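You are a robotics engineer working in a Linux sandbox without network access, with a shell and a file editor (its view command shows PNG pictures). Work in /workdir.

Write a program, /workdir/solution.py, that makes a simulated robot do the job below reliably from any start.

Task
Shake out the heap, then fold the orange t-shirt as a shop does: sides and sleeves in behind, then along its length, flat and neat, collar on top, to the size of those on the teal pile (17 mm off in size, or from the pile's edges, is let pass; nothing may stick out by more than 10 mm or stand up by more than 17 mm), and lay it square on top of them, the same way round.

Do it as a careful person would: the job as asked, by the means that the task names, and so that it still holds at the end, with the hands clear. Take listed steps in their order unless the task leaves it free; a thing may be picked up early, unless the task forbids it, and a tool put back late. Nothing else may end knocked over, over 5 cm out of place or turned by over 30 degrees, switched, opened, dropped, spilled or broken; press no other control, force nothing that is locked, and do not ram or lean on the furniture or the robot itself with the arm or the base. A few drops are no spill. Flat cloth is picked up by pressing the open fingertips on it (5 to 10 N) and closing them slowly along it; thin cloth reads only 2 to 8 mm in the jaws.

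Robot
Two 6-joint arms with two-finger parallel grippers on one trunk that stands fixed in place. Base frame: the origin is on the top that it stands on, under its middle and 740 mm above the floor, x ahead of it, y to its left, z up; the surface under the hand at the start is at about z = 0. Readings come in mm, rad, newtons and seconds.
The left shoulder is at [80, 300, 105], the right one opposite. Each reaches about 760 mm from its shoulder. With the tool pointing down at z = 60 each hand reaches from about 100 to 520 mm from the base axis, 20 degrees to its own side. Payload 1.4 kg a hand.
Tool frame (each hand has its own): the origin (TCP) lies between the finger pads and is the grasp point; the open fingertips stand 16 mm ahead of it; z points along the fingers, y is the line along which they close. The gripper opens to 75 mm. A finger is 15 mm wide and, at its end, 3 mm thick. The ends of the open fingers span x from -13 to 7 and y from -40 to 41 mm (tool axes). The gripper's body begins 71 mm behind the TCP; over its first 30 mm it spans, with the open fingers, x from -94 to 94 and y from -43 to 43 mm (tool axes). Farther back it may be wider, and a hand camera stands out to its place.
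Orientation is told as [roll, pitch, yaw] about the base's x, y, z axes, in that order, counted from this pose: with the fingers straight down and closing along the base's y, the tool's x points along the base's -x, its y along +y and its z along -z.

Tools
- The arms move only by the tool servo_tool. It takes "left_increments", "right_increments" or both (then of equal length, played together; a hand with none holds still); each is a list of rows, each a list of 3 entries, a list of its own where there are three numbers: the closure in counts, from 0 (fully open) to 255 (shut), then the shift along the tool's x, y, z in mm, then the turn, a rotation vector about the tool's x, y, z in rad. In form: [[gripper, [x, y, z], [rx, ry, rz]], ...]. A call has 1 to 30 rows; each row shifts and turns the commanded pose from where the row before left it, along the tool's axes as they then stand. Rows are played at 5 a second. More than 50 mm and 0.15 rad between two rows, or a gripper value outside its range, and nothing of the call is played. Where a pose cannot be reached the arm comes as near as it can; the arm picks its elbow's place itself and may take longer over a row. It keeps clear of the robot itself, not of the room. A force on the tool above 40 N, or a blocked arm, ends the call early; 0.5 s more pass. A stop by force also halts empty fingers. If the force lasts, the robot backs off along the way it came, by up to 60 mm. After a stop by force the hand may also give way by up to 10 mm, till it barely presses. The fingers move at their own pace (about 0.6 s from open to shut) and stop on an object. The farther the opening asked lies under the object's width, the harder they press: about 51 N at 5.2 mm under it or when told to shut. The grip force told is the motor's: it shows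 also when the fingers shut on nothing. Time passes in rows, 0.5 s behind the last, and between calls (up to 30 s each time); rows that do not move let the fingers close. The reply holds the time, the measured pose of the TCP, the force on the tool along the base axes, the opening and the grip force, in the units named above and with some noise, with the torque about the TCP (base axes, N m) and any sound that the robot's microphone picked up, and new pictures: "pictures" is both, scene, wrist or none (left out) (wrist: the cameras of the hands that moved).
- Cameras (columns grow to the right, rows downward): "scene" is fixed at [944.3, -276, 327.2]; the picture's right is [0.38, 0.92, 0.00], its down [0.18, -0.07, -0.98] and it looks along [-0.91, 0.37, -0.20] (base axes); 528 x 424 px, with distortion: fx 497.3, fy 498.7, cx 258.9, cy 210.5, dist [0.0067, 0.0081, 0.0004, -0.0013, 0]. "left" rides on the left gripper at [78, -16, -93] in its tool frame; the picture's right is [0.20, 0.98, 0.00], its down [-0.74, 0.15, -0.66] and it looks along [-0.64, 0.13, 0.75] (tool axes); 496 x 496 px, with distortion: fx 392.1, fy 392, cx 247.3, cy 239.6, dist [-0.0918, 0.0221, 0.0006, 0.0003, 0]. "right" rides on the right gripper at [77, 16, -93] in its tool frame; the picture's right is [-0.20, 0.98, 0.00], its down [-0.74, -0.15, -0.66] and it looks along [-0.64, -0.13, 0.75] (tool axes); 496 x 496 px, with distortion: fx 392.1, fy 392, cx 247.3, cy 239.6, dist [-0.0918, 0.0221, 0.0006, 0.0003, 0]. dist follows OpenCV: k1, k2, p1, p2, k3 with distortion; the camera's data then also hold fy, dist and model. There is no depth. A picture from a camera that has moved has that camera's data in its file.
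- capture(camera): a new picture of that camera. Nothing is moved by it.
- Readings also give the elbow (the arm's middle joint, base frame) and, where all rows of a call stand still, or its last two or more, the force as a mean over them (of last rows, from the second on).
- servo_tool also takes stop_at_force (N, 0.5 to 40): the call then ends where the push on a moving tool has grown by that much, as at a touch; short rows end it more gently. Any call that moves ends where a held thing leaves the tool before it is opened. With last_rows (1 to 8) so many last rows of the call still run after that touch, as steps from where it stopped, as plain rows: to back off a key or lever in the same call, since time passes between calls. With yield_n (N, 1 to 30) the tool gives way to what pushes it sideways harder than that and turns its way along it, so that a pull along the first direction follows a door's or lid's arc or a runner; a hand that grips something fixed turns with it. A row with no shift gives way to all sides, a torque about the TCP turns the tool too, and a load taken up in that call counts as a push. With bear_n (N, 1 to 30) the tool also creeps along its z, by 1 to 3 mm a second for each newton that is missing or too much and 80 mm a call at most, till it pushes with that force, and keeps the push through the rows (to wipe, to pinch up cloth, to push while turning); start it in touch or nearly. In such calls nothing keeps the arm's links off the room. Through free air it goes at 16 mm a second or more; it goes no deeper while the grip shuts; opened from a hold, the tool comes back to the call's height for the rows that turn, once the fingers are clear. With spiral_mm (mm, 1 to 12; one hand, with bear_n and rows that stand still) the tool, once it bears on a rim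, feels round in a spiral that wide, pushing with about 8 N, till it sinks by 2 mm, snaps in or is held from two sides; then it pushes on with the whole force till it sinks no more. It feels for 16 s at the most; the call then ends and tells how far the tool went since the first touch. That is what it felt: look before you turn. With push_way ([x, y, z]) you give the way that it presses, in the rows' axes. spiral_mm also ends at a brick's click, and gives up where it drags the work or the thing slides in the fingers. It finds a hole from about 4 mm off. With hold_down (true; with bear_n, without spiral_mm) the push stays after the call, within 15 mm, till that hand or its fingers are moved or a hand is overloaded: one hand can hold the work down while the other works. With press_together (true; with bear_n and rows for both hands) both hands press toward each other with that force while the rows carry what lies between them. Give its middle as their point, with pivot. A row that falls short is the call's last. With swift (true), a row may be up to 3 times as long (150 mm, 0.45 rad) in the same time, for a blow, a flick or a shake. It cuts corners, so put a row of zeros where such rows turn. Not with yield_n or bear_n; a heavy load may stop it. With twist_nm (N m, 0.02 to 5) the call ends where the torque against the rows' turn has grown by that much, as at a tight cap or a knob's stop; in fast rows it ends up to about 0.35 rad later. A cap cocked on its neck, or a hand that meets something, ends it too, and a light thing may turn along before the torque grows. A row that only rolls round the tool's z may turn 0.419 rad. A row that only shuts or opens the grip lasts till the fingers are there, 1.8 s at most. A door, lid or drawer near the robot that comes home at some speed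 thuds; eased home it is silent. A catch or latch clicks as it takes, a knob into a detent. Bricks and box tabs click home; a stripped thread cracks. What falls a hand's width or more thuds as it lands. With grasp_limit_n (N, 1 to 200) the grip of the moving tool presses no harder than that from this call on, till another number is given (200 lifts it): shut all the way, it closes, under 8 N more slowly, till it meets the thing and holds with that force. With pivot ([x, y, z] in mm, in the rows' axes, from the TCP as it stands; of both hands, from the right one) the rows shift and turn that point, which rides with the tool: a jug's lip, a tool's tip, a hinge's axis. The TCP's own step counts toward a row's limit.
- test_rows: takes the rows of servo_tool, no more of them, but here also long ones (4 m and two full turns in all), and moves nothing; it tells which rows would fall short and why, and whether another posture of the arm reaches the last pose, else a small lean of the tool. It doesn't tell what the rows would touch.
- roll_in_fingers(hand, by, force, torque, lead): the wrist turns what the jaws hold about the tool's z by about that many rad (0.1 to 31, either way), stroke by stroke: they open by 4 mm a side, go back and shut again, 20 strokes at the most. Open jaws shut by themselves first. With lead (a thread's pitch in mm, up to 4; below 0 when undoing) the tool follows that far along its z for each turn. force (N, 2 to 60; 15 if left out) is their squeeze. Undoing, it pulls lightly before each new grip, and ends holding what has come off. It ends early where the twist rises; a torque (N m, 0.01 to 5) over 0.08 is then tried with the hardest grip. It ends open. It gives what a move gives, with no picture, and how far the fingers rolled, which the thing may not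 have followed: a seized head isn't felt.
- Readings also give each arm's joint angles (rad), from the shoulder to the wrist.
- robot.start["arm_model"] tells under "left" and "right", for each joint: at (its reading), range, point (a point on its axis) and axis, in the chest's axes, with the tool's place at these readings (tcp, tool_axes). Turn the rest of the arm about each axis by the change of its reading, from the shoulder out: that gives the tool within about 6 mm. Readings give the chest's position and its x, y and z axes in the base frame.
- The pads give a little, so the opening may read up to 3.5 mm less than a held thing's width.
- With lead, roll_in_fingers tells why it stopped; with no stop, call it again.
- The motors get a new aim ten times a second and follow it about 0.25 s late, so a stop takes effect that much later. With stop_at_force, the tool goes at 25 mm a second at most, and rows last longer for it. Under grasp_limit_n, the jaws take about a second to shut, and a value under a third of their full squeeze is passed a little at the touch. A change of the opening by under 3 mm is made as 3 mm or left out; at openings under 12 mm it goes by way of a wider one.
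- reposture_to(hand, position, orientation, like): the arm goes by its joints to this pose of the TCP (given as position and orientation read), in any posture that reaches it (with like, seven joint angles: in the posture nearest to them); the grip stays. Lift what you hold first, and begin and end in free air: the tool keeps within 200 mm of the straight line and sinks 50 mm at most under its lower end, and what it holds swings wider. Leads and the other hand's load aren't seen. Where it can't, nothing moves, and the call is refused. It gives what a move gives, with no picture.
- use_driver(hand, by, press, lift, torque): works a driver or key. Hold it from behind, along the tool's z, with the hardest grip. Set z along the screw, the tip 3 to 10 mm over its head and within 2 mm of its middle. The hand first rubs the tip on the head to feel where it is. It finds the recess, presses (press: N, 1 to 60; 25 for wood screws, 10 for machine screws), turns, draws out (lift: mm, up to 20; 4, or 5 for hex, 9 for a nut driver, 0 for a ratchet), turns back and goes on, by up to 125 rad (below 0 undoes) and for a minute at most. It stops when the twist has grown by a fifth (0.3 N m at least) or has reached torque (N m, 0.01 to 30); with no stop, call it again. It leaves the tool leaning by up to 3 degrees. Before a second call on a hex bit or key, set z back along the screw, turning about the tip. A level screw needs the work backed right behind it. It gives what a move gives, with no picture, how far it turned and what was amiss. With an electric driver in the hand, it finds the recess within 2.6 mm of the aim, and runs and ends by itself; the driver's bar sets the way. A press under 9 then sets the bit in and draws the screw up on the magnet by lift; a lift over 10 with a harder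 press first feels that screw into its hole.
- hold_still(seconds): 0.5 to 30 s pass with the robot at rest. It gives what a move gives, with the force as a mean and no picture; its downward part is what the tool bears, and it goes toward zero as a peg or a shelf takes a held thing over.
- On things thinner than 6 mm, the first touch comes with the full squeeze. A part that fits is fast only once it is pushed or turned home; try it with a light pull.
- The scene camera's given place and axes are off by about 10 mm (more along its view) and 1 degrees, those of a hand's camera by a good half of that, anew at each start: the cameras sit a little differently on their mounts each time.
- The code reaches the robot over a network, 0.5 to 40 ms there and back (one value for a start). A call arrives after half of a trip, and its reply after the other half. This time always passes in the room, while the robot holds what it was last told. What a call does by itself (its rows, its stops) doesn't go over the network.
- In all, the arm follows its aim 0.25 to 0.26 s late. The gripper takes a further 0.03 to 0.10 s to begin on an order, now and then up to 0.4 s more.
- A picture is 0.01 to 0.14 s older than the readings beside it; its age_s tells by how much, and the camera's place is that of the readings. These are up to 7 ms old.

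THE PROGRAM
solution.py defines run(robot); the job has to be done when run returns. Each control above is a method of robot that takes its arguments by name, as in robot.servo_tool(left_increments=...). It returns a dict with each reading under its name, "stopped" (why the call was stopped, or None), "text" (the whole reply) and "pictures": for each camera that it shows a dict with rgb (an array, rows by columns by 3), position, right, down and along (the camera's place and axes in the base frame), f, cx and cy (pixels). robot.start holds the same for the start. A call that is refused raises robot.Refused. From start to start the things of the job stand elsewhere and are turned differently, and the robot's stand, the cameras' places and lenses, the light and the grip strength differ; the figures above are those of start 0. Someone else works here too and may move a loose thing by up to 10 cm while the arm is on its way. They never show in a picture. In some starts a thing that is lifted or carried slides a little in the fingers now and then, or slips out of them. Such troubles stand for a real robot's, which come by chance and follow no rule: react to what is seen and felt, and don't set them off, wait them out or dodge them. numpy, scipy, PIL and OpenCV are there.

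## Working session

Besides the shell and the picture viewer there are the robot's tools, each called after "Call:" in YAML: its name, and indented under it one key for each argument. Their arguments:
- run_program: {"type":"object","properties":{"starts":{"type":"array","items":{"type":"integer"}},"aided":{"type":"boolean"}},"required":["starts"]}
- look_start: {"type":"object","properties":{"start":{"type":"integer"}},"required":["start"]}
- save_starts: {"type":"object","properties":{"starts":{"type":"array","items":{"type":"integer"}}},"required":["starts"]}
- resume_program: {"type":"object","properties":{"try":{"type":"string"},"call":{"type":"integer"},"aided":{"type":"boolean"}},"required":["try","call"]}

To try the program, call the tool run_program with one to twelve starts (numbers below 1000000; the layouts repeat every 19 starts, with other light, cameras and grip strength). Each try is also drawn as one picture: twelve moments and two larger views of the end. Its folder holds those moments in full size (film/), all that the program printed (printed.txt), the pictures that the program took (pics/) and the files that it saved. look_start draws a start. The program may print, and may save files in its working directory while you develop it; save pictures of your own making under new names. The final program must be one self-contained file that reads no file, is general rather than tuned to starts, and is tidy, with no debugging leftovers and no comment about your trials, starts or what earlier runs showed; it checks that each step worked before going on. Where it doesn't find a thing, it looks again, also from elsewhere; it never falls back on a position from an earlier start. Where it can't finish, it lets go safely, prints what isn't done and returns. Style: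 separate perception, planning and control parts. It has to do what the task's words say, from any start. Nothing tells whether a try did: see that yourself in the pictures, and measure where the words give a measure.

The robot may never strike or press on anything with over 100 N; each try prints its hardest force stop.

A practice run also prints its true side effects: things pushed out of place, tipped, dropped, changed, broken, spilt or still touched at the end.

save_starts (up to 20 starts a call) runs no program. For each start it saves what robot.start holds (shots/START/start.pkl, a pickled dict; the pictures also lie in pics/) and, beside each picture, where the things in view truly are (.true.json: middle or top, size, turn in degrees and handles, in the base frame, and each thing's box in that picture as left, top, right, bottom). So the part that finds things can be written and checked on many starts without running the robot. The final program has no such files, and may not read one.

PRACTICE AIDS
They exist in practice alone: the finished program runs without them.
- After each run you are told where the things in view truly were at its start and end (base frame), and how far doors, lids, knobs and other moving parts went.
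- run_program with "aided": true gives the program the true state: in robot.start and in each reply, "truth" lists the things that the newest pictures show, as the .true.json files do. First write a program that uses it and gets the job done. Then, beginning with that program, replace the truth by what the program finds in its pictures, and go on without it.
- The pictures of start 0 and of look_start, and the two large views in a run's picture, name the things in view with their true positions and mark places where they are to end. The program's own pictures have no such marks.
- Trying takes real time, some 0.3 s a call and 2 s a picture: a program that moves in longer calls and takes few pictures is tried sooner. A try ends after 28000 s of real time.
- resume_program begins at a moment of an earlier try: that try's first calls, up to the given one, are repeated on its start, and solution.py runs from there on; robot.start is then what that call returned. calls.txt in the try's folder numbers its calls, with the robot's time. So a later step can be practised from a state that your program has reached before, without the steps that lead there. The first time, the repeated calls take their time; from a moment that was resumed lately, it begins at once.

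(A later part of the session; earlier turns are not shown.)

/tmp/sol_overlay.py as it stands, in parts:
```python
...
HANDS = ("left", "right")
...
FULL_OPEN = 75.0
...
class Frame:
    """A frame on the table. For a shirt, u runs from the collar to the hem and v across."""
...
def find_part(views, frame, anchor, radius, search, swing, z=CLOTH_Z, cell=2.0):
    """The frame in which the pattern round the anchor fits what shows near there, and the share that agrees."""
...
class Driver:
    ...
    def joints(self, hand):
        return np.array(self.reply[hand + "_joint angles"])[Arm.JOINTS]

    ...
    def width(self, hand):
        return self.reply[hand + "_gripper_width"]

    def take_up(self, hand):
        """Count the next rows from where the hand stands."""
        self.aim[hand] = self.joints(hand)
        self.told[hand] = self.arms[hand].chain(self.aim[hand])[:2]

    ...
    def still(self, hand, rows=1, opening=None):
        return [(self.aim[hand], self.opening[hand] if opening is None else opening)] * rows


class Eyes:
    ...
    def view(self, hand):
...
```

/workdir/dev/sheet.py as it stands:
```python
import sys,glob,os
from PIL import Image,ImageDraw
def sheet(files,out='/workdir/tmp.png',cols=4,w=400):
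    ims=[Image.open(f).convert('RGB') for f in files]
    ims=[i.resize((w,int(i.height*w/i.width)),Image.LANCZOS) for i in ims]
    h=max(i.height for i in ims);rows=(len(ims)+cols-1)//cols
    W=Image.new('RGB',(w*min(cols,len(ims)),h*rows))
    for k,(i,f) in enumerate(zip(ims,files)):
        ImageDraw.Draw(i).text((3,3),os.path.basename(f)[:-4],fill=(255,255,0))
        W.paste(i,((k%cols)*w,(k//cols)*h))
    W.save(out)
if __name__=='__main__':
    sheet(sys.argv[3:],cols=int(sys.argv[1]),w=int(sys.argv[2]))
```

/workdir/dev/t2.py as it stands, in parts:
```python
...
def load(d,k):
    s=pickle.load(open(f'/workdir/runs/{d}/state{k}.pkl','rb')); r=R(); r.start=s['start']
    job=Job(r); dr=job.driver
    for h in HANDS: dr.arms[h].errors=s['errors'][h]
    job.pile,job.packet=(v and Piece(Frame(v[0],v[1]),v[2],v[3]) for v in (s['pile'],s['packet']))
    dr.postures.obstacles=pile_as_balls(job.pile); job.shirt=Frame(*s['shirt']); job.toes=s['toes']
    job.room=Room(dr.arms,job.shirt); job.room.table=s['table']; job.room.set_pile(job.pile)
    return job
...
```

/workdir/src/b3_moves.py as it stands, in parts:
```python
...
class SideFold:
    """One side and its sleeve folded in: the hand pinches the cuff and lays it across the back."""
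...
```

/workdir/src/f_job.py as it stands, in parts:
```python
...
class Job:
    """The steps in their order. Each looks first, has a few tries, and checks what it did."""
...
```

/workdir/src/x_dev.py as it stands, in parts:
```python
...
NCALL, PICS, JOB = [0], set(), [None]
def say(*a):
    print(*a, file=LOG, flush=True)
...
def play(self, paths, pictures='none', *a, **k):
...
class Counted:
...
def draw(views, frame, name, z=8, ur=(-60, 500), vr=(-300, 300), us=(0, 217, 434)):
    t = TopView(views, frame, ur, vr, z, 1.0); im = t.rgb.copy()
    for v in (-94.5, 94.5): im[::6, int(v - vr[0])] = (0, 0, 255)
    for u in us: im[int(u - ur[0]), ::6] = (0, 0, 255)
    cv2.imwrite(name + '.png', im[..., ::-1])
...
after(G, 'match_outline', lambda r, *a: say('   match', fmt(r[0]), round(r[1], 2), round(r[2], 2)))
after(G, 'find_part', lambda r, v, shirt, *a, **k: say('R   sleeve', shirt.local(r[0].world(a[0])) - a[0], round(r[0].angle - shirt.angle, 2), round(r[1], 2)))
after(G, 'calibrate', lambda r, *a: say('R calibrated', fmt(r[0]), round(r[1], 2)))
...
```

View /workdir/tmp.png

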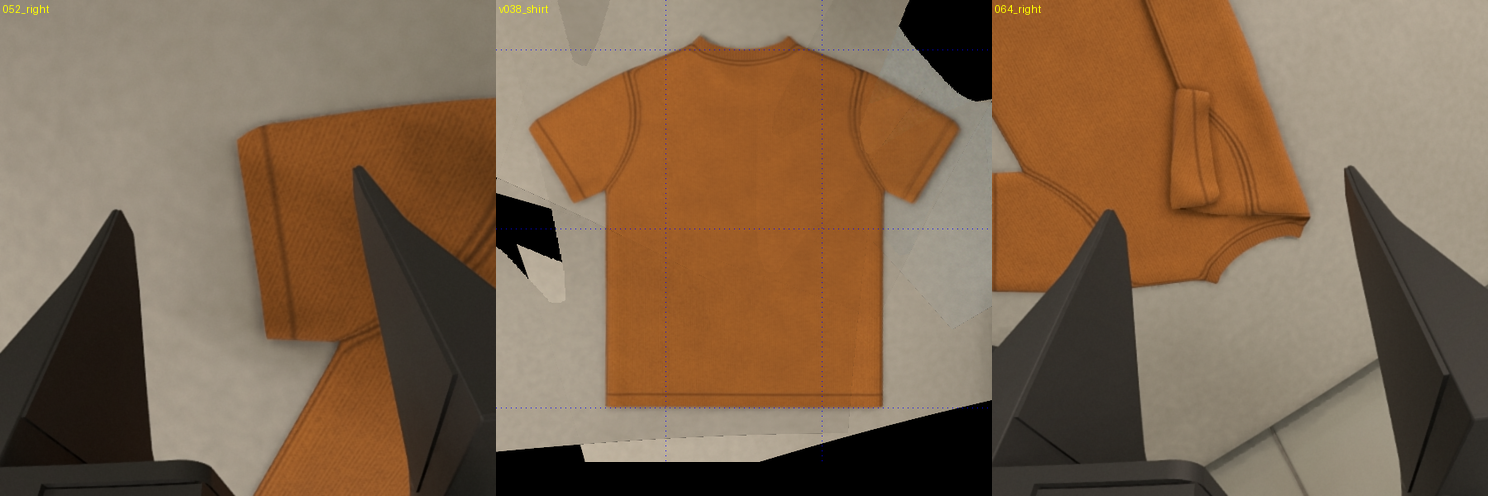

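```bash
cd /workdir; for d in runs/05[4-9]_* runs/06*; do [ -f $d/log.txt ] || continue; a=$(python3 -c "
import json,glob,numpy as np
print([round(float(np.mean([json.load(open(f)).get('age_s',0) for f in glob.glob('$d/pics/*_%s.json'%h)] or [0])),2) for h in ('left','right')])"); s=$(grep -B1 "R   sleeve" $d/log.txt | grep -v '^--' | sed -E 's/.* ([lr]) aim.*e=([0-9.]+).*/\1 e\2/; s/R   sleeve//' | tr '\n' ' '); x=$(grep "R   side " $d/log.txt | awk '{print $5}' | tr '\n' ' '); [ -n "$s" ] && echo "$d $a $s | $x"; done
```

```text
runs/054_start76 [0.03, 0.03] l e0.75  [2. 1.] 0.0 0.94 l e2.19  [-2. -6.] 0.0 0.95  | 
runs/054_start77 [0.03, 0.03] r e2.15  [-1.  1.] 0.0 0.95 r e0.85  [-3. -5.] 0.04 0.9  | 
runs/054_start79 [0.11, 0.11] r e0.65  [ 3. -1.] 0.0 0.95 r e2.08  [-2.  2.] 0.0 0.9  | 
runs/054_start80 [0.03, 0.03] r e2.16  [-0.  0.] 0.0 0.94 r e0.77  [-2. -2.] 0.0 0.95  | 
runs/054_start84 [0.03, 0.03] l e0.67  [2. 1.] 0.0 0.94 l e2.11  [-5. -6.] 0.0 0.89  | 
runs/054_start85 [0.04, 0.04] r e2.10  [-1.  0.] 0.0 0.95 l e2.14  [-5. -2.] 0.0 0.95  | 
runs/054_start86 [0.03, 0.03] r e2.23  [-2.  1.] 0.0 0.94 l e2.16  [-2.  1.] -0.04 0.88  | 
runs/054_start88 [0.04, 0.04] r e2.17  [-4. -2.] 0.0 0.94 l e2.13  [-5. -2.] 0.04 0.95  | 
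runs/054_start91 [0.03, 0.04] r e2.19  [-6. -1.] 0.0 0.95 r e0.80  [-4. -3.] 0.0 0.94  | 
runs/054_start92 [0.03, 0.03] r e0.54  [4. 2.] 0.0 0.94 r e2.14  [3. 1.] 0.0 0.86  | 
runs/054_start94 [0.03, 0.03] r e0.61  [2. 3.] 0.0 0.94 r e2.14  [-1. -0.] 0.0 0.92  | 
runs/055_start63 [0.13, 0.13] r e2.18  [-2. -1.] 0.0 0.94 r e0.75  [-4. -5.] 0.04 0.87  | 
runs/055_start76 [0.03, 0.03] l e0.74  [2. 1.] 0.0 0.94 r e0.52  [-1. -7.] 0.0 0.93  | 
runs/055_start77 [0.03, 0.03] r e2.12  [-1.  0.] 0.0 0.9 l e2.14  [-2. -4.] 0.0 0.95  | 
runs/055_start79 [0.11, 0.11] r e0.62  [ 2. -1.] 0.0 0.95 r e2.09  [-4. -1.] 0.0 0.93  | 
runs/055_start80 [0.03, 0.03] r e2.16  [0. 0.] 0.0 0.94 r e0.76  [-1. -2.] 0.0 0.95  | 
runs/055_start84 [0.03, 0.03] l e0.66  [3. 2.] 0.0 0.94 l e2.11  [-5. -7.] 0.0 0.9  | 
runs/055_start85 [0.04, 0.04] r e2.10  [-1. -0.] 0.0 0.94 l e2.15  [-5. -3.] 0.0 0.96  | 
runs/055_start86 [0.03, 0.03] r e2.22  [-4.  0.] 0.0 0.94 l e2.19  [-4. -1.] 0.0 0.88  | 
runs/055_start88 [0.04, 0.04] r e2.13  [-4. -2.] 0.0 0.94 l e2.14  [-2. -3.] 0.0 0.96  | 
runs/055_start90 [0.04, 0.03] r e2.18  [-2.  0.] 0.0 0.95 r e0.89  [-2. -1.] 0.0 0.94  | 
runs/055_start91 [0.04, 0.03] r e2.19  [-6. -1.] 0.0 0.95 r e0.80  [-4. -3.] 0.0 0.94  | 
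runs/055_start92 [0.03, 0.03] r e0.54  [3. 2.] 0.0 0.94 r e2.15  [6. 1.] 0.0 0.86  | 
runs/060_start59 [0.03, 0.03] r e2.16  [-1. -1.] 0.0 0.94 r e0.72  [-5. -6.] 0.0 0.95  | 
runs/060_start62 [0.03, 0.03] r e2.13  [-2.  0.] 0.0 0.95 r e0.61  [-2. -4.] 0.0 0.95  | 
runs/060_start63 [0.13, 0.13] r e2.15  [-1. -1.] 0.0 0.94 r e0.85  [-3. -3.] 0.0 0.86  | 
runs/060_start74 [0.12, 0.12] l e0.59  [2. 1.] 0.0 0.93 l e2.13  [-4. -2.] 0.0 0.95  | 
runs/060_start76 [0.04, 0.03] l e0.76  [2. 1.] 0.0 0.94 l e2.19  [-2. -8.] 0.0 0.95  | 
runs/060_start77 [0.03, 0.03] r e2.12  [-1. -0.] 0.0 0.89 r e0.70  [-2. -1.] 0.0 0.91  | 
runs/060_start79 [0.11, 0.11] r e0.64  [-6. 17.] 0.0 0.85 r e2.09  [-5.  0.] 0.0 0.93  | 
runs/060_start86 [0.03, 0.03] r e2.22  [-3.  1.] 0.0 0.94 l e2.19  [-2.  0.] -0.04 0.88  | 
runs/060_start88 [0.04, 0.03] r e2.14  [-4. -3.] 0.0 0.95 l e2.14  [-3. -3.] 0.0 0.94  | 
runs/060_start90 [0.04, 0.04] r e2.18  [-3.  0.] 0.0 0.96 r e0.90  [-2. -1.] 0.0 0.94  | 
runs/060_start91 [0.04, 0.04] r e2.19  [-6. -1.] 0.0 0.95 r e0.80  [-6. -1.] 0.0 0.94  | 
runs/060_start92 [0.03, 0.03] r e0.59  [3. 3.] 0.0 0.94 r e2.15  [3. 1.] 0.0 0.87  | 
runs/061_start63 [0.12, 0.13] r e2.15  [-2. -1.] 0.0 0.94 r e0.86  [-6. -4.] 0.04 0.87  | -4.5 2.2 
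runs/061_start64 [0.13, 0.12] r e2.13  [-1. -1.] 0.0 0.94 r e0.55  [-2. -4.] 0.0 0.87  | -2.5 -0.8 
runs/061_start68 [0.11, 0.11] r e2.19  [-4.  0.] 0.0 0.96 r e0.75  [-3. -2.] 0.0 0.87  | -2.5 3.3 
runs/061_start79 [0.11, 0.11] r e0.63  [-7. 20.] 0.0 0.83 r e2.08  [-5. -0.] 0.04 0.93  | -14.5 -0.5 
runs/061_start80 [0.03, 0.03] r e2.16  [-1. -1.] 0.0 0.95 r e0.78  [-2. -2.] 0.0 0.94  | -2.5 3.3 
runs/061_start84 [0.03, 0.03] l e0.65  [2. 2.] 0.0 0.94 l e2.11  [-4. -4.] 0.0 0.91  | -4.5 2.2 
runs/061_start86 [0.03, 0.03] r e2.22  [-3.  1.] 0.0 0.94 l e2.18  [-1. -0.] -0.04 0.88  | -2.5 5.3 
runs/061_start88 [0.03, 0.04] r e2.13  [-4. -2.] 0.0 0.95 l e2.14  [-4. -2.] 0.0 0.95  | -2.5 -0.8 
runs/061_start90 [0.04, 0.03] r e2.20  [-1.  2.] 0.0 0.95 r e0.80  [-3. -1.] 0.0 0.95  | -2.5 5.2 
runs/061_start91 [0.04, 0.04] r e2.19  [-6. -1.] 0.0 0.95 r e0.79  [-5. -1.] 0.0 0.94  | -2.5 7.3 
runs/061_start92 [0.03, 0.03] r e0.55  [4. 3.] 0.0 0.95 r e2.13  [4. 1.] 0.0 0.87  | -2.5 5.3 
runs/061_start94 [0.03, 0.03] r e0.57  [2. 3.] 0.0 0.94 r e2.13  [-1. -1.] 0.0 0.92  | -12.5 -2.5 
```

```bash
cd /workdir; cat dev/mk.sh; cat dev/e37.py; cat > dev/e39.py <<'EOF'
def run(robot):
    r = Counted(robot); s = pickle.load(open('/workdir/runs/061_start79/state2.pkl', 'rb')); r.start = s['start']
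    job = JOB[0] = Job(r); d = job.driver; d.reply = robot.start; job.eyes.fingers = s['fingers']; shirt = Frame(*s['shirt'])
    for h in HANDS: d.arms[h].errors = s['errors'][h]; d.take_up(h); d.opening[h] = d.width(h)
    say(d.joints('right').round(3).tolist())
    for k, rows in enumerate((1, 1, 1, 3, 6)):
        d.play({'right': d.still('right', rows, FULL_OPEN)}, 'wrist'); v = job.eyes.view('right')
        say(d.joints('right').round(3).tolist(), d.reply['pictures']['right']['age_s'])
        find_part([v], shirt, SideFold(-1).sleeve, 75, 24, 0.2, cell=1.0)
        draw([v], shirt, 'view%d' % k, 3)
EOF
dev/mk.sh dev/e39.py
```

```text
#!/bin/bash
cd /workdir; F="src/a_head.py src/b_percept.py src/b2_plan.py src/b3_moves.py src/b4_room.py src/c_control.py src/e_skills.py src/f_job.py"
if [ $# -gt 0 ]; then cat $F src/x_dev.py "$@" > solution.py; else cat $F > solution.py; fi; python3 -m py_compile solution.py; date

HOOKS[6] = laid_look
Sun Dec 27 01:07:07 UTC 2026
```

Call:
resume_program:
  try: "061_start79"
  call: 40
  aided: true

```text
start 79: the program ran to its end; ended at 97 s after 5 calls; force stops 0; side effects: none; picture: runs/062_start79/film.png
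truly, at the start (base frame, mm): orange t-shirt middle [399.0, -358.0, 2.0], its own corners (two of the hem, then the upper outer ends) [[443.0, -76.0, 2.0], [680.0, -310.0, 2.0], [498.0, -617.0, 3.0], [138.0, -262.0, 3.0]], the middle of its top edge [256.0, -502.0, 2.0], 100% lying open; folded teal t-shirt middle [250.0, 57.0, 31.0], turned 132.0 degrees; folded teal t-shirt middle [243.0, 50.0, 10.0], turned 130.0 degrees
truly, at the end (base frame, mm): orange t-shirt middle [409.0, -357.0, 2.0], its own corners (two of the hem, then the upper outer ends) [[454.0, -75.0, 2.0], [689.0, -310.0, 2.0], [507.0, -616.0, 3.0], [149.0, -261.0, 2.0]], the middle of its top edge [267.0, -501.0, 2.0], 100% lying open; folded teal t-shirt middle [250.0, 57.0, 31.0], turned 132.0 degrees; folded teal t-shirt middle [243.0, 50.0, 10.0], turned 130.0 degrees
```

```bash
cd /workdir; R=runs/062_start79; cut -c1-200 $R/log.txt; python3 dev/sheet.py 3 500 $R/view0.png $R/view1.png $R/view4.png
```

```text
[-0.304, 1.08, 0.613, 1.48, 2.098, -1.742]
  [1] run<<module><_run_code       t=92.6 real=72 r aim[ 498.7 -583.4   52.7] off[ 3.2 -1.7  1.7] z[ -6 -50 -86] F[ 4.2 -1.7  0.2] e=0.63 w=74.9 
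[-0.304, 1.07, 0.63, 1.45, 2.103, -1.742] 0.11
R   sleeve [-7. 19.] 0.0 0.83
  [2] run<<module><_run_code       t=93.4 real=73 r aim[ 498.7 -583.4   52.7] off[ 2.9 -1.3 -0.1] z[ -7 -50 -86] F[ 2.1 -1.2  0. ] e=0.63 w=74.9 
[-0.304, 1.072, 0.632, 1.45, 2.101, -1.742] 0.104
R   sleeve [ 5. -5.] 0.0 0.93
  [3] run<<module><_run_code       t=94.2 real=74 r aim[ 498.7 -583.4   52.7] off[ 2.8 -1.6  0.1] z[ -7 -50 -86] F[ 2.2 -0.5  0.3] e=0.63 w=74.9 
[-0.304, 1.072, 0.632, 1.45, 2.103, -1.742] 0.125
R   sleeve [ 5. -5.] 0.0 0.93
  [4] run<<module><_run_code       t=95.5 real=76 r aim[ 498.7 -583.4   52.7] off[ 2.8 -1.6  0.1] z[ -7 -50 -86] F[ 2.9 -0.7  0.3] e=0.63 w=74.9 
[-0.304, 1.072, 0.632, 1.45, 2.103, -1.742] 0.11
R   sleeve [ 5. -5.] 0.0 0.93
  [5] run<<module><_run_code       t=97.3 real=77 r aim[ 498.7 -583.4   52.7] off[ 2.4 -1.5 -0.4] z[ -7 -50 -86] F[ 2.6 -0.2 -0.5] e=0.63 w=74.9 
[-0.304, 1.072, 0.634, 1.45, 2.103, -1.742] 0.118
R   sleeve [ 5. -5.] 0.0 0.93
```

View /workdir/tmp.png

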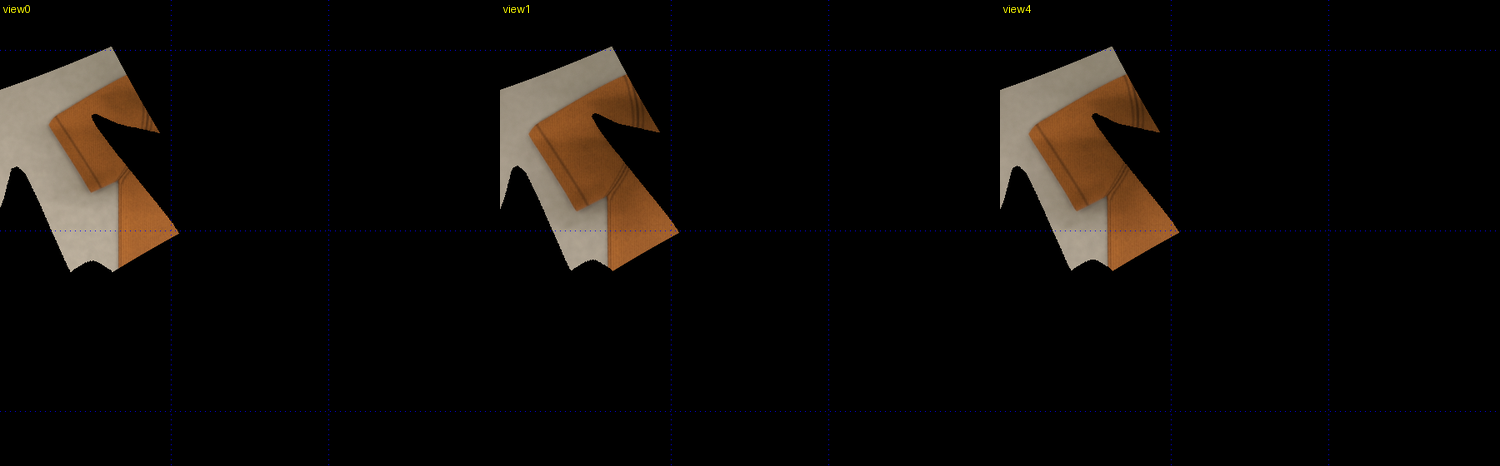

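```bash
cd /workdir; R=runs/061_start94; grep -n "step 2" $R/log.txt; awk '/step 2/,/step 4/' $R/log.txt | cut -c1-190 | head -30; grep "^R" $R/log.txt | cut -c1-200; ls $R/*.png $R/pics/0[4-9]*.png
```

```text
28:R == step 2 folding in a side and its sleeve at call 20 t 28 real 116
R == step 2 folding in a side and its sleeve at call 20 t 28 real 116
  [21] travel<park<prepare          t=62.0 real=133 l aim[284.1 402.7 196. ] off[ 1.9  0.4 -1.5] z[ 24   7 -97] F[0.8 0.3 0.6] e=1.60 w=74.9 
R   plan ['fold_side', 'run'] 18 ['right']
  [22] travel<look_from<take_sleeve_over t=64.8 real=136 r aim[ 590.8 -531.7   57. ] off[-2.8  0.7  2.1] z[  5 -70 -71] F[-4.4 -0.5  0. ] e=0.57 w=74.9 
  [23] look_from<take_sleeve_over<fold_side t=65.5 real=137 r aim[ 590.8 -531.7   57. ] off[-2.3  0.6  2.5] z[  5 -70 -71] F[-1.8  0.1 -0.3] e=0.57 w=74.9 
R   sleeve [2. 3.] 0.0 0.94
  [24] move<descend<pinch           t=66.9 real=138 r aim[ 596.7 -528.5   15.9] off[-0.   2.1  6.6] z[  6 -66 -75] F[-2.7 -0.4  0.6] e=0.56 w=29.1 
  [25] move<pinch<take_sleeve_over  t=67.7 real=141 r aim[ 596.9 -530.     2.1] off[0.2 0.3 7.7] z[  6 -63 -78] F[-2.4  0.  -0.3] e=0.58 w=29.1 
  [26] move<pinch<take_sleeve_over  t=68.8 real=150 r aim[ 583.6 -514.9  -46.5] off[ 13.9 -12.7  49.6] z[  6 -61 -79] F[ 1.8  0.5 10.3] e=0.58 w=29.1 
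  [27] move<pinch<take_sleeve_over  t=71.1 real=168 r aim[ 561.6 -513.5  -39.1] off[ 24.3 -14.3  40.9] z[  6 -44 -90] F[4.3 0.7 6.9] e=0.56 w=3.4 
R   pinch 27 [74.9, 3.4]
  [28] follow<take_sleeve_over<fold_side t=75.0 real=201 r aim[ 364.9 -397.5   14. ] off[-0.2  0.3  1.8] z[-10 -68 -72] F[1.2 1.1 0.6] e=1.72 w=3.4 
  [29] let_go<take_sleeve_over<fold_side t=76.2 real=210 r aim[ 364.9 -397.5   14. ] off[ 0.9 -2.6  4.8] z[ -9 -70 -71] F[ 1.3 -0.2  1.5] e=1.72 w=34.1 
  [30] follow<let_go<take_sleeve_over t=78.0 real=222 r aim[ 353.3 -369.9   79. ] off[-0.9 -2.2 -2.9] z[-10 -69 -71] F[-0.7 -0.3 -0.4] e=1.63 w=34.3 
  [31] travel<look_from<look_at     t=82.0 real=228 r aim[ 377.1 -400.8  277.6] off[ 1.  -0.5 -6. ] z[ 49  14 -86] F[ 0.3  0.7 -1.5] e=1.45 w=74.4 
  [32] look_from<look_at<look_over  t=82.8 real=230 r aim[ 377.1 -400.8  277.6] off[ 1.  -0.5 -6. ] z[ 49  14 -86] F[ 0.2  0.4 -1.1] e=1.45 w=74.4 
  [33] travel<look_from<look_at     t=84.1 real=231 r aim[ 495.2 -233.4  278.2] off[ 1.3 -0.3  1. ] z[ 41  37 -84] F[-1.9 -0.1 -1.8] e=0.97 w=74.4 
  [34] look_from<look_at<look_over  t=84.9 real=232 r aim[ 495.2 -233.4  278.2] off[ 1.3 -0.3  1. ] z[ 41  37 -84] F[-0.9 -0.5 -0.9] e=0.97 w=74.4 
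  [35] travel<pat<press_side        t=87.6 real=235 r aim[ 641.5 -193.4   48. ] off[-2.7 -1.4  5. ] z[ 52  10 -85] F[-1.8  0.1 -0.3] e=0.56 w=20.5 
  [39] pat<press_side<fold_side     t=109.8 real=328 r aim[ 425.8 -350.1   48. ] off[-3.2 -0.3 -7.4] z[   0    0 -100] F[-0.3  0.2 -0.6] e=1.37 w=20.5 
R   side True 84.5 -12.5
R == step 3 folding in a side and its sleeve at call 39 t 110 real 328
R   plan ['fold_side', 'run'] 10 []
  [40] travel<look_from<take_sleeve_over t=111.7 real=329 r aim[ 217.  -261.4   57. ] off[2.4 0.3 0.2] z[-12  -4 -99] F[ 0.8 -0.9  0.3] e=2.13 w=74.9 
  [41] look_from<take_sleeve_over<fold_side t=112.4 real=331 r aim[ 217.  -261.4   57. ] off[2.4 0.3 0.2] z[-12  -4 -99] F[ 1.6  0.1 -0.8] e=2.13 w=74.9 
R   sleeve [-1. -1.] 0.0 0.92
  [42] move<descend<pinch           t=113.8 real=332 r aim[ 214.7 -256.    16. ] off[ 0.9 -0.2  2.3] z[-26  -9 -96] F[ 0.7 -0.4  1.1] e=2.14 w=29.4 
  [43] move<pinch<take_sleeve_over  t=114.6 real=335 r aim[ 214.  -255.9    2. ] off[-0.6 -0.1  4.8] z[-30 -11 -95] F[ 0.2 -0.1  3. ] e=2.15 w=29.4 
  [44] move<pinch<take_sleeve_over  t=115.5 real=341 r aim[ 229.2 -249.5  -10.9] off[-14.4  -5.4  16. ] z[-30 -11 -95] F[-0.1 -1.6 10. ] e=2.15 w=29.4 
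  [45] move<pinch<take_sleeve_over  t=117.5 real=354 r aim[ 235.8 -271.4   -9.9] off[-18.3   3.4  15.2] z[-29  -7 -95] F[0.2 2.1 9.1] e=2.16 w=3.9 
R == step 0 finding the shirt and the pile at call 0 t 0 real 0
R pile 9 (218,95,0.72) 229x188 [([-1.0, 3.0], -0.5), ([-11.0, 2.0], -3.5)]
R == step 1 laying the shirt out within reach at call 9 t 10 real 11
R shirt 20 (346,-491,0.97) [] 
R   shirt own [[434, 167, 2], [433, -166, 2], [86, -250, 3], [87, 254, 3]] corners [[433, -166], [434, 167], [87, 254], [86, -250]] neck [-1.  3.] top 8.0 open 1.0
R == step 2 folding in a side and its sleeve at call 20 t 28 real 116
R   plan ['fold_side', 'run'] 18 ['right']
R   sleeve [2. 3.] 0.0 0.94
R   pinch 27 [74.9, 3.4]
R   side True 84.5 -12.5
R == step 3 folding in a side and its sleeve at call 39 t 110 real 328
R   plan ['fold_side', 'run'] 10 []
R   sleeve [-1. -1.] 0.0 0.92
R   pinch 45 [74.9, 3.9]
R   side True 84.5 -2.5
R == step 4 folding the shirt along its length at call 57 t 159 real 501
R shirt 61 (327,-476,0.91) [-1, 1] [(-74, 84), (-78, 84), (-82, 84), (-84, 82), (-82, 84), (-82, 84), (-82, 86)]
R   shirt own [[417, 65, 6], [417, -52, 5], [70, 51, 9], [76, -58, 18]] corners [[429, -80], [426, 86], [2, 82], [-17, -54]] neck [-1. -0.] top 30.0 open 0.49
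R strip (453,-311,0.90) 438x160
R slide 61 (453,-311,0.90) -> (353,-236,0.30) {'right': ([-89.0, 40.0], 0.0)}
R   plan ['slide', 'slide_to'] 1 []
R shirt 73 (159,-308,0.29) [-1, 1] [(-75, 86), (-78, 84), (-81, 84), (-84, 82), (-82, 84), (-83, 84), (-81, 84)]
R   shirt own [[418, 63, 6], [416, -53, 5], [69, 53, 7], [76, -57, 18]] corners [[427, 84], [1, 82], [-17, -55], [428, -82]] neck [-2.  0.] top 30.0 open 0.5
R strip (358,-246,0.28) 438x164
R   plan ['fold_in_half', 'run'] 69 ['right']
R   nip 79 True [3.6, 2.6]
R packet 90 (507,-203,3.49) 228x180
R   packet own [[-62, -60, 6], [-57, 55, 5], [-37, -48, 27], [41, -12, 5]] corners [[-96, -71], [115, -84], [111, 83], [-102, 82]] neck [-106.    9.] top 44.0 open 0.27
R packet 101 (504,-203,3.47) 226x178
R   packet own [[-62, -61, 5], [-60, 54, 5], [-37, -51, 20], [39, -12, 5]] corners [[-105, -70], [113, -84], [110, 80], [-102, 81]] neck [-107.    6.] top 38.0 open 0.27
R == step 5 turning it the same way round as the pile at call 101 t 324 real 1077
R slide 101 (504,-203,3.47) -> (444,-233,6.13) {'right': ([0.0, 0.0], np.float64(1.1))}
R   plan ['slide', 'slide_to'] 26 ['right']
R packet 115 (451,-224,5.91) 234x178
R   packet own [[-57, -60, 5], [-59, 56, 5], [-35, -49, 19], [41, -7, 5]] corners [[110, 87], [-107, 82], [-104, -67], [114, -80]] neck [-106.    7.] top 38.0 open 0.27
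R == step 6 laying it on the pile at call 116 t 389 real 1311
R pile 125 (218,95,0.73) 229x188 [([-2.0, 3.0], -0.6), ([-11.0, 2.0], -3.6)]
R packet 132 (452,-225,5.92) 233x178
R   packet own [[-59, -59, 5], [-59, 57, 5], [-37, -48, 19], [40, -7, 5]] corners [[109, 86], [-108, 84], [-106, -65], [112, -80]] neck [-107.    9.] top 38.0 open 0.27
R   plan ['take_up_packet', 'lay_on_pile'] 37 ['left']
R   scoop 139 True [7.0, 8.6] {'left': np.float64(0.4), 'right': np.float64(1.1102230246251565e-16)}
R LAID box u -111.5 112.0 v -94.5 90.0 rect [ 1. -2.] [185. 222.] 1.3 sides [(-82, 85), (-90, 84), (-94, 90), (-93, 90), (-88, 87), (-82, 84)] ends [(-95, 104), (-95, 112), (-101, 109)]
R   laid own [[-43, -62, 47], [-52, 46, 47], [-32, -52, 69], [44, -6, 51]] corners [[108, 85], [-96, 83], [-95, -71], [101, -80]] neck [-98.   4.] top 83.0 open 0.25
R == step 7 flattening it square on the pile at call 156 t 463 real 1612
R FINAL box u -117.5 113.5 v -94.5 88.5 rect [-1. -3.] [183. 230.] 1.2 sides [(-85, 87), (-91, 87), (-94, 87), (-93, 87), (-88, 85), (-82, 84)] ends [(-102, 107), (-102, 113), (-105, 110)]
R   final own [[-44, -63, 47], [-54, 46, 48], [-34, -54, 64], [42, -7, 48]] corners [[107, 84], [-102, 82], [-100, -74], [103, -79]] neck [-104.    3.] top 79.0 open 0.26
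R   height 171 19713 [46.5 66.  76.5 78.  78. ] [[-5, -56, 78], [2, -32, 78], [19, -50, 78]] true [79.0]
R FINAL box u -117.5 115.0 v -94.5 88.5 rect [-1. -3.] [183. 232.] 0.0 sides [(-85, 87), (-91, 88), (-94, 88), (-93, 88), (-87, 87), (-82, 84)] ends [(-101, 107), (-102, 113), (-107, 112)]
R   final own [[-44, -62, 47], [-53, 47, 48], [-35, -53, 64], [43, -6, 48]] corners [[108, 84], [-102, 84], [-100, -74], [103, -79]] neck [-104.    3.] top 77.0 open 0.26
R   height 185 19747 [46.5 66.  75.  76.5 76.5] [[-10, -57, 76], [-4, -33, 76], [16, -48, 76]] true [77.0]
R FINAL box u -117.5 115.0 v -93.0 88.5 rect [-1. -2.] [182. 232.] 0.0 sides [(-85, 87), (-91, 88), (-93, 88), (-93, 88), (-87, 87), (-82, 85)] ends [(-101, 107), (-102, 113), (-107, 112)]
R   final own [[-44, -62, 47], [-53, 47, 47], [-36, -53, 64], [43, -6, 48]] corners [[109, 85], [-102, 84], [-100, -74], [103, -78]] neck [-105.    4.] top 76.0 open 0.26
R   height 199 19244 [49.5 67.5 75.  76.5 76.5] [[-14, -62, 76], [-8, -38, 76], [12, -22, 76]] true [76.0]
R FINAL box u -117.5 113.5 v -93.0 90.0 rect [-2. -2.] [183. 231.] 0.0 sides [(-85, 88), (-91, 90), (-93, 88), (-93, 88), (-87, 85), (-82, 85)] ends [(-101, 107), (-102, 113), (-108, 112)]
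R   final own [[-44, -61, 47], [-53, 47, 47], [-36, -53, 64], [42, -5, 48]] corners [[108, 86], [-102, 84], [-100, -74], [103, -78]] neck [-104.    4.] top 77.0 open 0.26
R   height 213 19841 [48.  66.  75.  76.5 76.5] [[-8, -48, 76], [0, -24, 76], [16, -42, 76]] true [77.0]
runs/061_start94/film.png
runs/061_start94/h171.png
runs/061_start94/h185.png
runs/061_start94/h199.png
runs/061_start94/h213.png
runs/061_start94/pics/040_right.png
runs/061_start94/pics/042_right.png
runs/061_start94/pics/053_right.png
runs/061_start94/pics/065_right.png
runs/061_start94/pics/067_right.png
runs/061_start94/pics/076_right.png
runs/061_start94/pics/079_right.png
runs/061_start94/pics/087_right.png
runs/061_start94/pics/090_right.png
runs/061_start94/pics/093_left.png
runs/061_start94/v020_shirt.png
runs/061_start94/v061_shirt.png
runs/061_start94/v073_shirt.png
runs/061_start94/v090_packet.png
runs/061_start94/v101_packet.png
runs/061_start94/v115_packet.png
runs/061_start94/v132_packet.png
runs/061_start94/v156_laid.png
runs/061_start94/v171_final.png
runs/061_start94/v185_final.png
runs/061_start94/v199_final.png
runs/061_start94/v213_final.png
runs/061_start94/v_pile.png
```

```bash
cd /workdir; python3 dev/fin.py 060; python3 dev/fin.py 061; for r in 060_start88 061_start88 055_start88; do grep -E "^R (LAID|FINAL|  nudge|pile|packet|  scoop|  TEAL)" runs/$r/log.txt | cut -c1-220; echo; done; cat dev/ed.py
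```

```text
59 ['224x186'] [0.8, 0.0] [6.3, 8.0] | L [  0  -3  -1   6] c( -2   3) a 3.4 | F [  2  -3   2   4] c( -2   1) a 2.9 | F [  4  -3   0   6] c( -3   2) a 3.4 top ['81.0', '74.0', '71.0'] ['76.5', '72.'] []
62 ['225x180'] [0.4, 0.0] [8.6, 8.2] | L [ -4  -6  -0  -2] c( -2  -1) a-0.0 | F [ -0  -4  -0  -1] c( -2  -0) a-0.0 | F [  1  -4  -0   0] c( -2   0) a 2.3 top ['81.0', '75.0', '74.0'] ['75.', '73.5'] []
63 ['226x182'] [0.6, 0.2] [7.9, 7.9] | L [-11  -4  -4   5] c(  4   4) a 0.8 | F [ -6  -4  -2   2] c(  2   2) a 0.8 | F [ -6  -2  -2   4] c(  2   3) a 2.5 top ['91.0', '79.0', '75.0'] ['78.', '73.5'] []
74 ['228x184'] [0.8, 0.0] [7.2, 7.2] | L [-13   2   2   5] c(  7   1) a 4.1 | F [ -7   4   1   6] c(  6   3) a 4.3 top ['84.0', '75.0'] ['73.5'] []
76 ['224x184'] [0.8, 0.0] [7.2, 8.4] | L [ -2  -7   2  -2] c( -3  -2) a-0.0 | F [ -2  -4   0   0] c( -1   0) a-0.0 top ['79.0', '72.0'] ['72.'] []
77 ['228x184'] [0.8, 0.0] [7.5, 8.8] | L [  1  -4  -1   1] c( -2   1) a 1.2 | F [  2  -4  -1   1] c( -3   1) a 1.2 top ['81.0', '74.0'] ['73.5'] []
79 ['216x183'] [0.4, 0.2] [7.9, 8.2] | L [-10  -4  -2  12] c(  3   7) a 4.4 | F [ -8   0  -2  13] c(  4   8) a 4.0 | F [ -8   2  -2  13] c(  5   8) a 4.2 | F [ -8   0  -1  10] c(  4   6) a 5.0 top ['87.0', '76.0', '74.0', '78.0'] ['75.', '76.5', '73.5'] []
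86 ['218x184'] [0.8, -0.4] [8.4, 7.0] | L [  2 -15   0   4] c( -8   2) a 1.6 | F [  4 -14   2   4] c( -8   2) a-0.0 top ['89.0', '78.0'] ['73.5'] []
88 ['224x180'] [0.8, 0.0] [7.2, 8.5] | L [ -6 -10  -4   5] c( -2   4) a 3.9 | F [  0  -6  -2   5] c( -3   4) a 3.6 | F [  3  -6  -4   8] c( -4   6) a 4.0 | F [  3  -7  -4   8] c( -5   6) a 4.8 top ['93.0', '77.0', '76.0', '75.0'] ['76.5', '75.', '73.5'] []
90 ['217x177'] [0.4, 0.0] [7.7, 8.4] | L [-12  -4  -0   5] c(  4   3) a-1.7 | F [ -6  -4  -2  -1] c(  1   0) a-0.8 top ['77.0', '72.0'] ['73.5'] []
91 ['229x190'] [0.2, 0.4] [8.0, 8.0] | L [ -4 -18   6  12] c( -8   2) a-3.2 | F [ -2 -14   6   8] c( -6   1) a-2.5 | F [ -2 -14   5  10] c( -6   2) a-2.4 | F [ -4 -14   4  12] c( -5   4) a-1.6 | F [ -4 -14   4  13] c( -5   5) a-1.6 top ['86.0', '83.0', '78.0', '77.0', '77.0'] ['82.5', '76.5', '76.5', '76.5'] ["Trouble('the shirt does not lie square') "]
92 ['226x182'] [0.0, 0.2] [6.4, 7.7] | L [ -9  -1   4   2] c(  4  -0) a-0.0 | F [ -6   2   5  -4] c(  4  -4) a-0.0 | F [ -4   2   5  -2] c(  3  -4) a-1.8 | F [ -4   2   5  -2] c(  3  -4) a-1.6 | F [ -6   2   4  -2] c(  4  -3) a-0.0 top ['84.0', '77.0', '76.0', '75.0', '75.0'] ['78.', '78.', '76.5', '78.'] []
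63 ['228x182'] [0.6, 0.2] [7.9, 8.3] | L [-12   1   6  -1] c(  7  -3) a-0.0 | F [ -5   2   4  -4] c(  4  -4) a-0.0 | F [ -4   2   2   0] c(  3  -1) a 0.8 top ['88.0', '78.0', '75.0'] ['75.', '73.5'] []
64 ['230x178'] [0.8, 0.0] [6.2, 8.2] | L [ -9   0   5  -8] c(  5  -6) a 3.3 | F [  2  -1   4  -8] c( -1  -6) a 2.4 | F [  2  -1   4  -6] c( -1  -5) a 2.4 | F [  4  -1   2  -5] c( -3  -4) a 4.0 | F [  4  -1   2  -5] c( -3  -4) a 3.2 top ['86.0', '77.0', '76.0', '74.0', '75.0'] ['76.5', '75.', '75.', '75.'] []
68 ['232x182'] [0.2, 0.4] [8.8, 7.6] | L [ -2  -6  -2   8] c( -2   6) a-1.7 | F [ -0  -2  -2   4] c( -1   3) a-1.0 top ['87.0', '75.0'] ['72.'] []
79 ['249x187'] None  |  top [] [] ["Trouble('the shirt does not lie as it should') "]
80 ['220x182'] [0.8, -0.2] [6.3, 8.2] | L [-14   2   4   1] c(  8  -1) a 4.0 | F [-14   6   0   4] c( 10   2) a 3.4 | F [-12   4   0   6] c(  8   2) a 4.7 | F [-12   6   0   6] c(  9   2) a 4.1 top ['84.0', '75.0', '74.0', '73.0'] ['75.', '75.', '73.5'] []
84 ['230x182'] [0.8, 0.0] [7.8, 7.4] | L [ -4   4   4   2] c(  4  -1) a-0.0 | F [ -2   5  -4   4] c(  3   4) a-0.0 top ['82.0', '74.0'] ['73.5'] []
86 ['220x190'] [0.8, -0.4] [8.4, 5.0] [7.4, 8.0] | L [ -2 -10   6  -2] c( -4  -4) a-0.0 | F [  2  -8   8   0] c( -5  -4) a-0.0 top ['87.0', '74.0'] ['72.'] []
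88 ['226x180'] [0.8, 0.0] [6.8, 8.3] | L [  0   0  -6  14] c(  0  10) a 5.4 | F [  3   2  -8  15] c( -0  11) a 6.4 | F [  3   2  -8  14] c( -0  10) a 6.3 | F [  3   2  -6  14] c( -0  10) a 6.4 top ['88.0', '75.0', '75.0', '75.0'] ['73.5', '73.5', '73.5'] []
90 ['226x182'] [0.4, 0.0] [6.3, 8.8] | L [ -9   4   2   1] c(  6  -0) a-0.0 | F [ -4   5   2  -2] c(  5  -2) a-0.0 top ['81.0', '72.0'] ['73.5'] []
91 ['229x187'] [0.2, 0.8] [8.8, 8.4] | L [-10   7   2  12] c(  8   5) a-4.0 | F [ -5   8   3   6] c(  7   2) a-3.2 top ['84.0', '72.0'] ['69.'] []
92 ['232x186'] [0.0, 0.2] [7.3, 7.7] | L [-12   2   4   6] c(  7   1) a-0.0 | F [ -9   6   5   1] c(  8  -2) a-0.0 | F [ -9   6   4   2] c(  8  -0) a-0.0 | F [ -9   8   5   1] c(  8  -2) a-0.0 | F [-10   8   4   4] c(  9   0) a-0.0 top ['82.0', '74.0', '74.0', '73.0', '73.0'] ['76.5', '76.5', '75.', '75.'] []
94 ['233x178'] [0.4, 0.0] [7.0, 8.6] | L [ -5  -0   3  -8] c(  2  -5) a-1.3 | F [  1   1   3  -9] c(  0  -6) a-1.2 | F [  1   2   3  -9] c(  1  -6) a-0.0 | F [  1   2   2  -9] c(  1  -5) a-0.0 | F [  1   1   2  -8] c(  0  -4) a-0.0 top ['83.0', '79.0', '77.0', '76.0', '77.0'] ['78.', '76.5', '76.5', '76.5'] []
R pile 9 (401,514,-0.27) 228x188 [([-0.0, -3.0], -1.5), ([-10.0, -6.0], -3.5)]
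R packet 104 (447,-3,3.10) 224x178
R packet 115 (442,-10,3.05) 221x178
R packet 130 (404,12,5.55) 224x178
R pile 140 (401,513,-0.28) 228x188 [([-0.0, -2.0], -1.2), ([-10.0, -6.0], -3.2)]
R packet 147 (405,12,5.56) 224x180
R   scoop 154 True [7.2, 8.5] {'left': np.float64(0.8000000000000002), 'right': np.float64(1.1102230246251565e-16)}
R LAID box u -108.5 104.5 v -93.0 97.5 rect [-4.  3.] [184. 210.] -3.9 sides [(-81, 97), (-84, 97), (-85, 93), (-84, 94), (-90, 91), (-93, 79)] ends [(-101, 91), (-96, 100), (-104, 104)]
R FINAL box u -114.5 109.0 v -94.5 97.5 rect [-4.  1.] [184. 219.] -3.6 sides [(-84, 97), (-85, 96), (-88, 94), (-88, 93), (-90, 88), (-94, 82)] ends [(-107, 97), (-101, 104), (-107, 107)]
R FINAL box u -117.5 109.0 v -93.0 100.5 rect [-4.  3.] [186. 220.] -4.0 sides [(-84, 100), (-85, 99), (-87, 97), (-88, 96), (-88, 90), (-93, 85)] ends [(-108, 97), (-102, 106), (-110, 109)]
R FINAL box u -117.5 107.5 v -93.0 100.5 rect [-4.  2.] [186. 219.] -4.8 sides [(-84, 100), (-85, 99), (-88, 97), (-88, 94), (-88, 90), (-93, 85)] ends [(-108, 95), (-104, 106), (-108, 107)]

R pile 9 (401,513,-0.27) 227x188 [([-1.0, -3.0], -1.4), ([-10.0, -6.0], -3.4)]
R packet 109 (448,-6,3.09) 227x174
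R packet 120 (443,-13,3.01) 225x178
R packet 135 (410,4,5.57) 226x178
R pile 145 (401,513,-0.28) 227x188 [([-0.0, -3.0], -1.2), ([-10.0, -6.0], -3.2)]
R packet 152 (411,5,5.57) 226x180
R   scoop 159 True [6.8, 8.3] {'left': np.float64(0.8000000000000002), 'right': np.float64(1.1102230246251565e-16)}
R LAID box u -114.5 115.0 v -91.5 105.0 rect [-1.  1.] [196. 220.] -5.4 sides [(-78, 96), (-91, 105), (-90, 99), (-87, 97), (-82, 93), (-88, 82)] ends [(-102, 97), (-98, 109), (-101, 115)]
R FINAL box u -117.5 116.5 v -90.0 106.5 rect [-0.  1.] [194. 226.] -6.4 sides [(-76, 106), (-90, 105), (-88, 97), (-85, 96), (-84, 93), (-88, 82)] ends [(-105, 103), (-101, 112), (-105, 116)]
R   nudge 196 [-56.  91.] 15 [10, None]
R FINAL box u -117.5 116.5 v -90.0 105.0 rect [-0.  1.] [193. 226.] -6.3 sides [(-76, 103), (-90, 103), (-88, 96), (-85, 96), (-84, 91), (-88, 82)] ends [(-105, 103), (-101, 112), (-102, 116)]
R   nudge 204 [-55.  91.] 14 [80, None]
R FINAL box u -117.5 116.5 v -91.5 105.0 rect [ 0. -0.] [195. 226.] -6.4 sides [(-78, 103), (-91, 103), (-88, 96), (-85, 96), (-84, 91), (-88, 81)] ends [(-105, 103), (-101, 112), (-102, 116)]

R pile 9 (401,514,-0.27) 228x188 [([-0.0, -3.0], -1.5), ([-10.0, -6.0], -3.5)]
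R packet 104 (442,-3,3.13) 224x178
R packet 115 (436,-11,3.06) 221x181
R packet 130 (412,34,5.24) 223x180
R pile 140 (401,513,-0.27) 226x188 [([-0.0, -2.0], -1.3), ([-10.0, -6.0], -3.3)]
R packet 147 (412,34,5.24) 223x180
R   scoop 154 True [7.3, 9.0] {'left': np.float64(0.8000000000000002), 'right': np.float64(1.1102230246251565e-16)}
R LAID box u -111.5 98.5 v -87.0 99.0 rect [-6.  6.] [186. 210.] 0.0 sides [(-78, 96), (-85, 99), (-85, 97), (-78, 97), (-79, 96), (-79, 91)] ends [(-96, 94), (-98, 98), (-104, 94)]
R FINAL box u -114.5 101.5 v -91.5 97.5 rect [-6.  3.] [189. 216.] 0.0 sides [(-84, 96), (-88, 97), (-90, 97), (-85, 96), (-81, 94), (-79, 87)] ends [(-102, 97), (-101, 101), (-105, 97)]
R FINAL box u -116.0 101.5 v -91.5 99.0 rect [-7.  3.] [191. 217.] -0.8 sides [(-84, 97), (-87, 97), (-88, 99), (-84, 97), (-81, 96), (-79, 88)] ends [(-104, 97), (-104, 101), (-108, 98)]
R FINAL box u -114.5 104.5 v -90.0 100.5 rect [-5.  5.] [190. 219.] 0.0 sides [(-81, 99), (-85, 99), (-88, 100), (-84, 100), (-81, 97), (-78, 88)] ends [(-101, 98), (-101, 104), (-108, 101)]
R FINAL box u -113.0 106.0 v -90.0 102.0 rect [-4.  6.] [192. 219.] 0.0 sides [(-81, 99), (-85, 100), (-88, 100), (-82, 100), (-81, 99), (-76, 90)] ends [(-101, 100), (-101, 104), (-107, 103)]

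def sub(f,a,b,n=1):
    f='/workdir/src/'+f; s=open(f).read(); assert s.count(a)>=1,(f,a); open(f,'w').write(s.replace(a,b) if n==0 else s.replace(a,b,n))
def between(f,a,b,new):
    f='/workdir/src/'+f; s=open(f).read(); i=s.index(a); j=s.index(b,i) if b else len(s); open(f,'w').write(s[:i]+new+s[j:])
```

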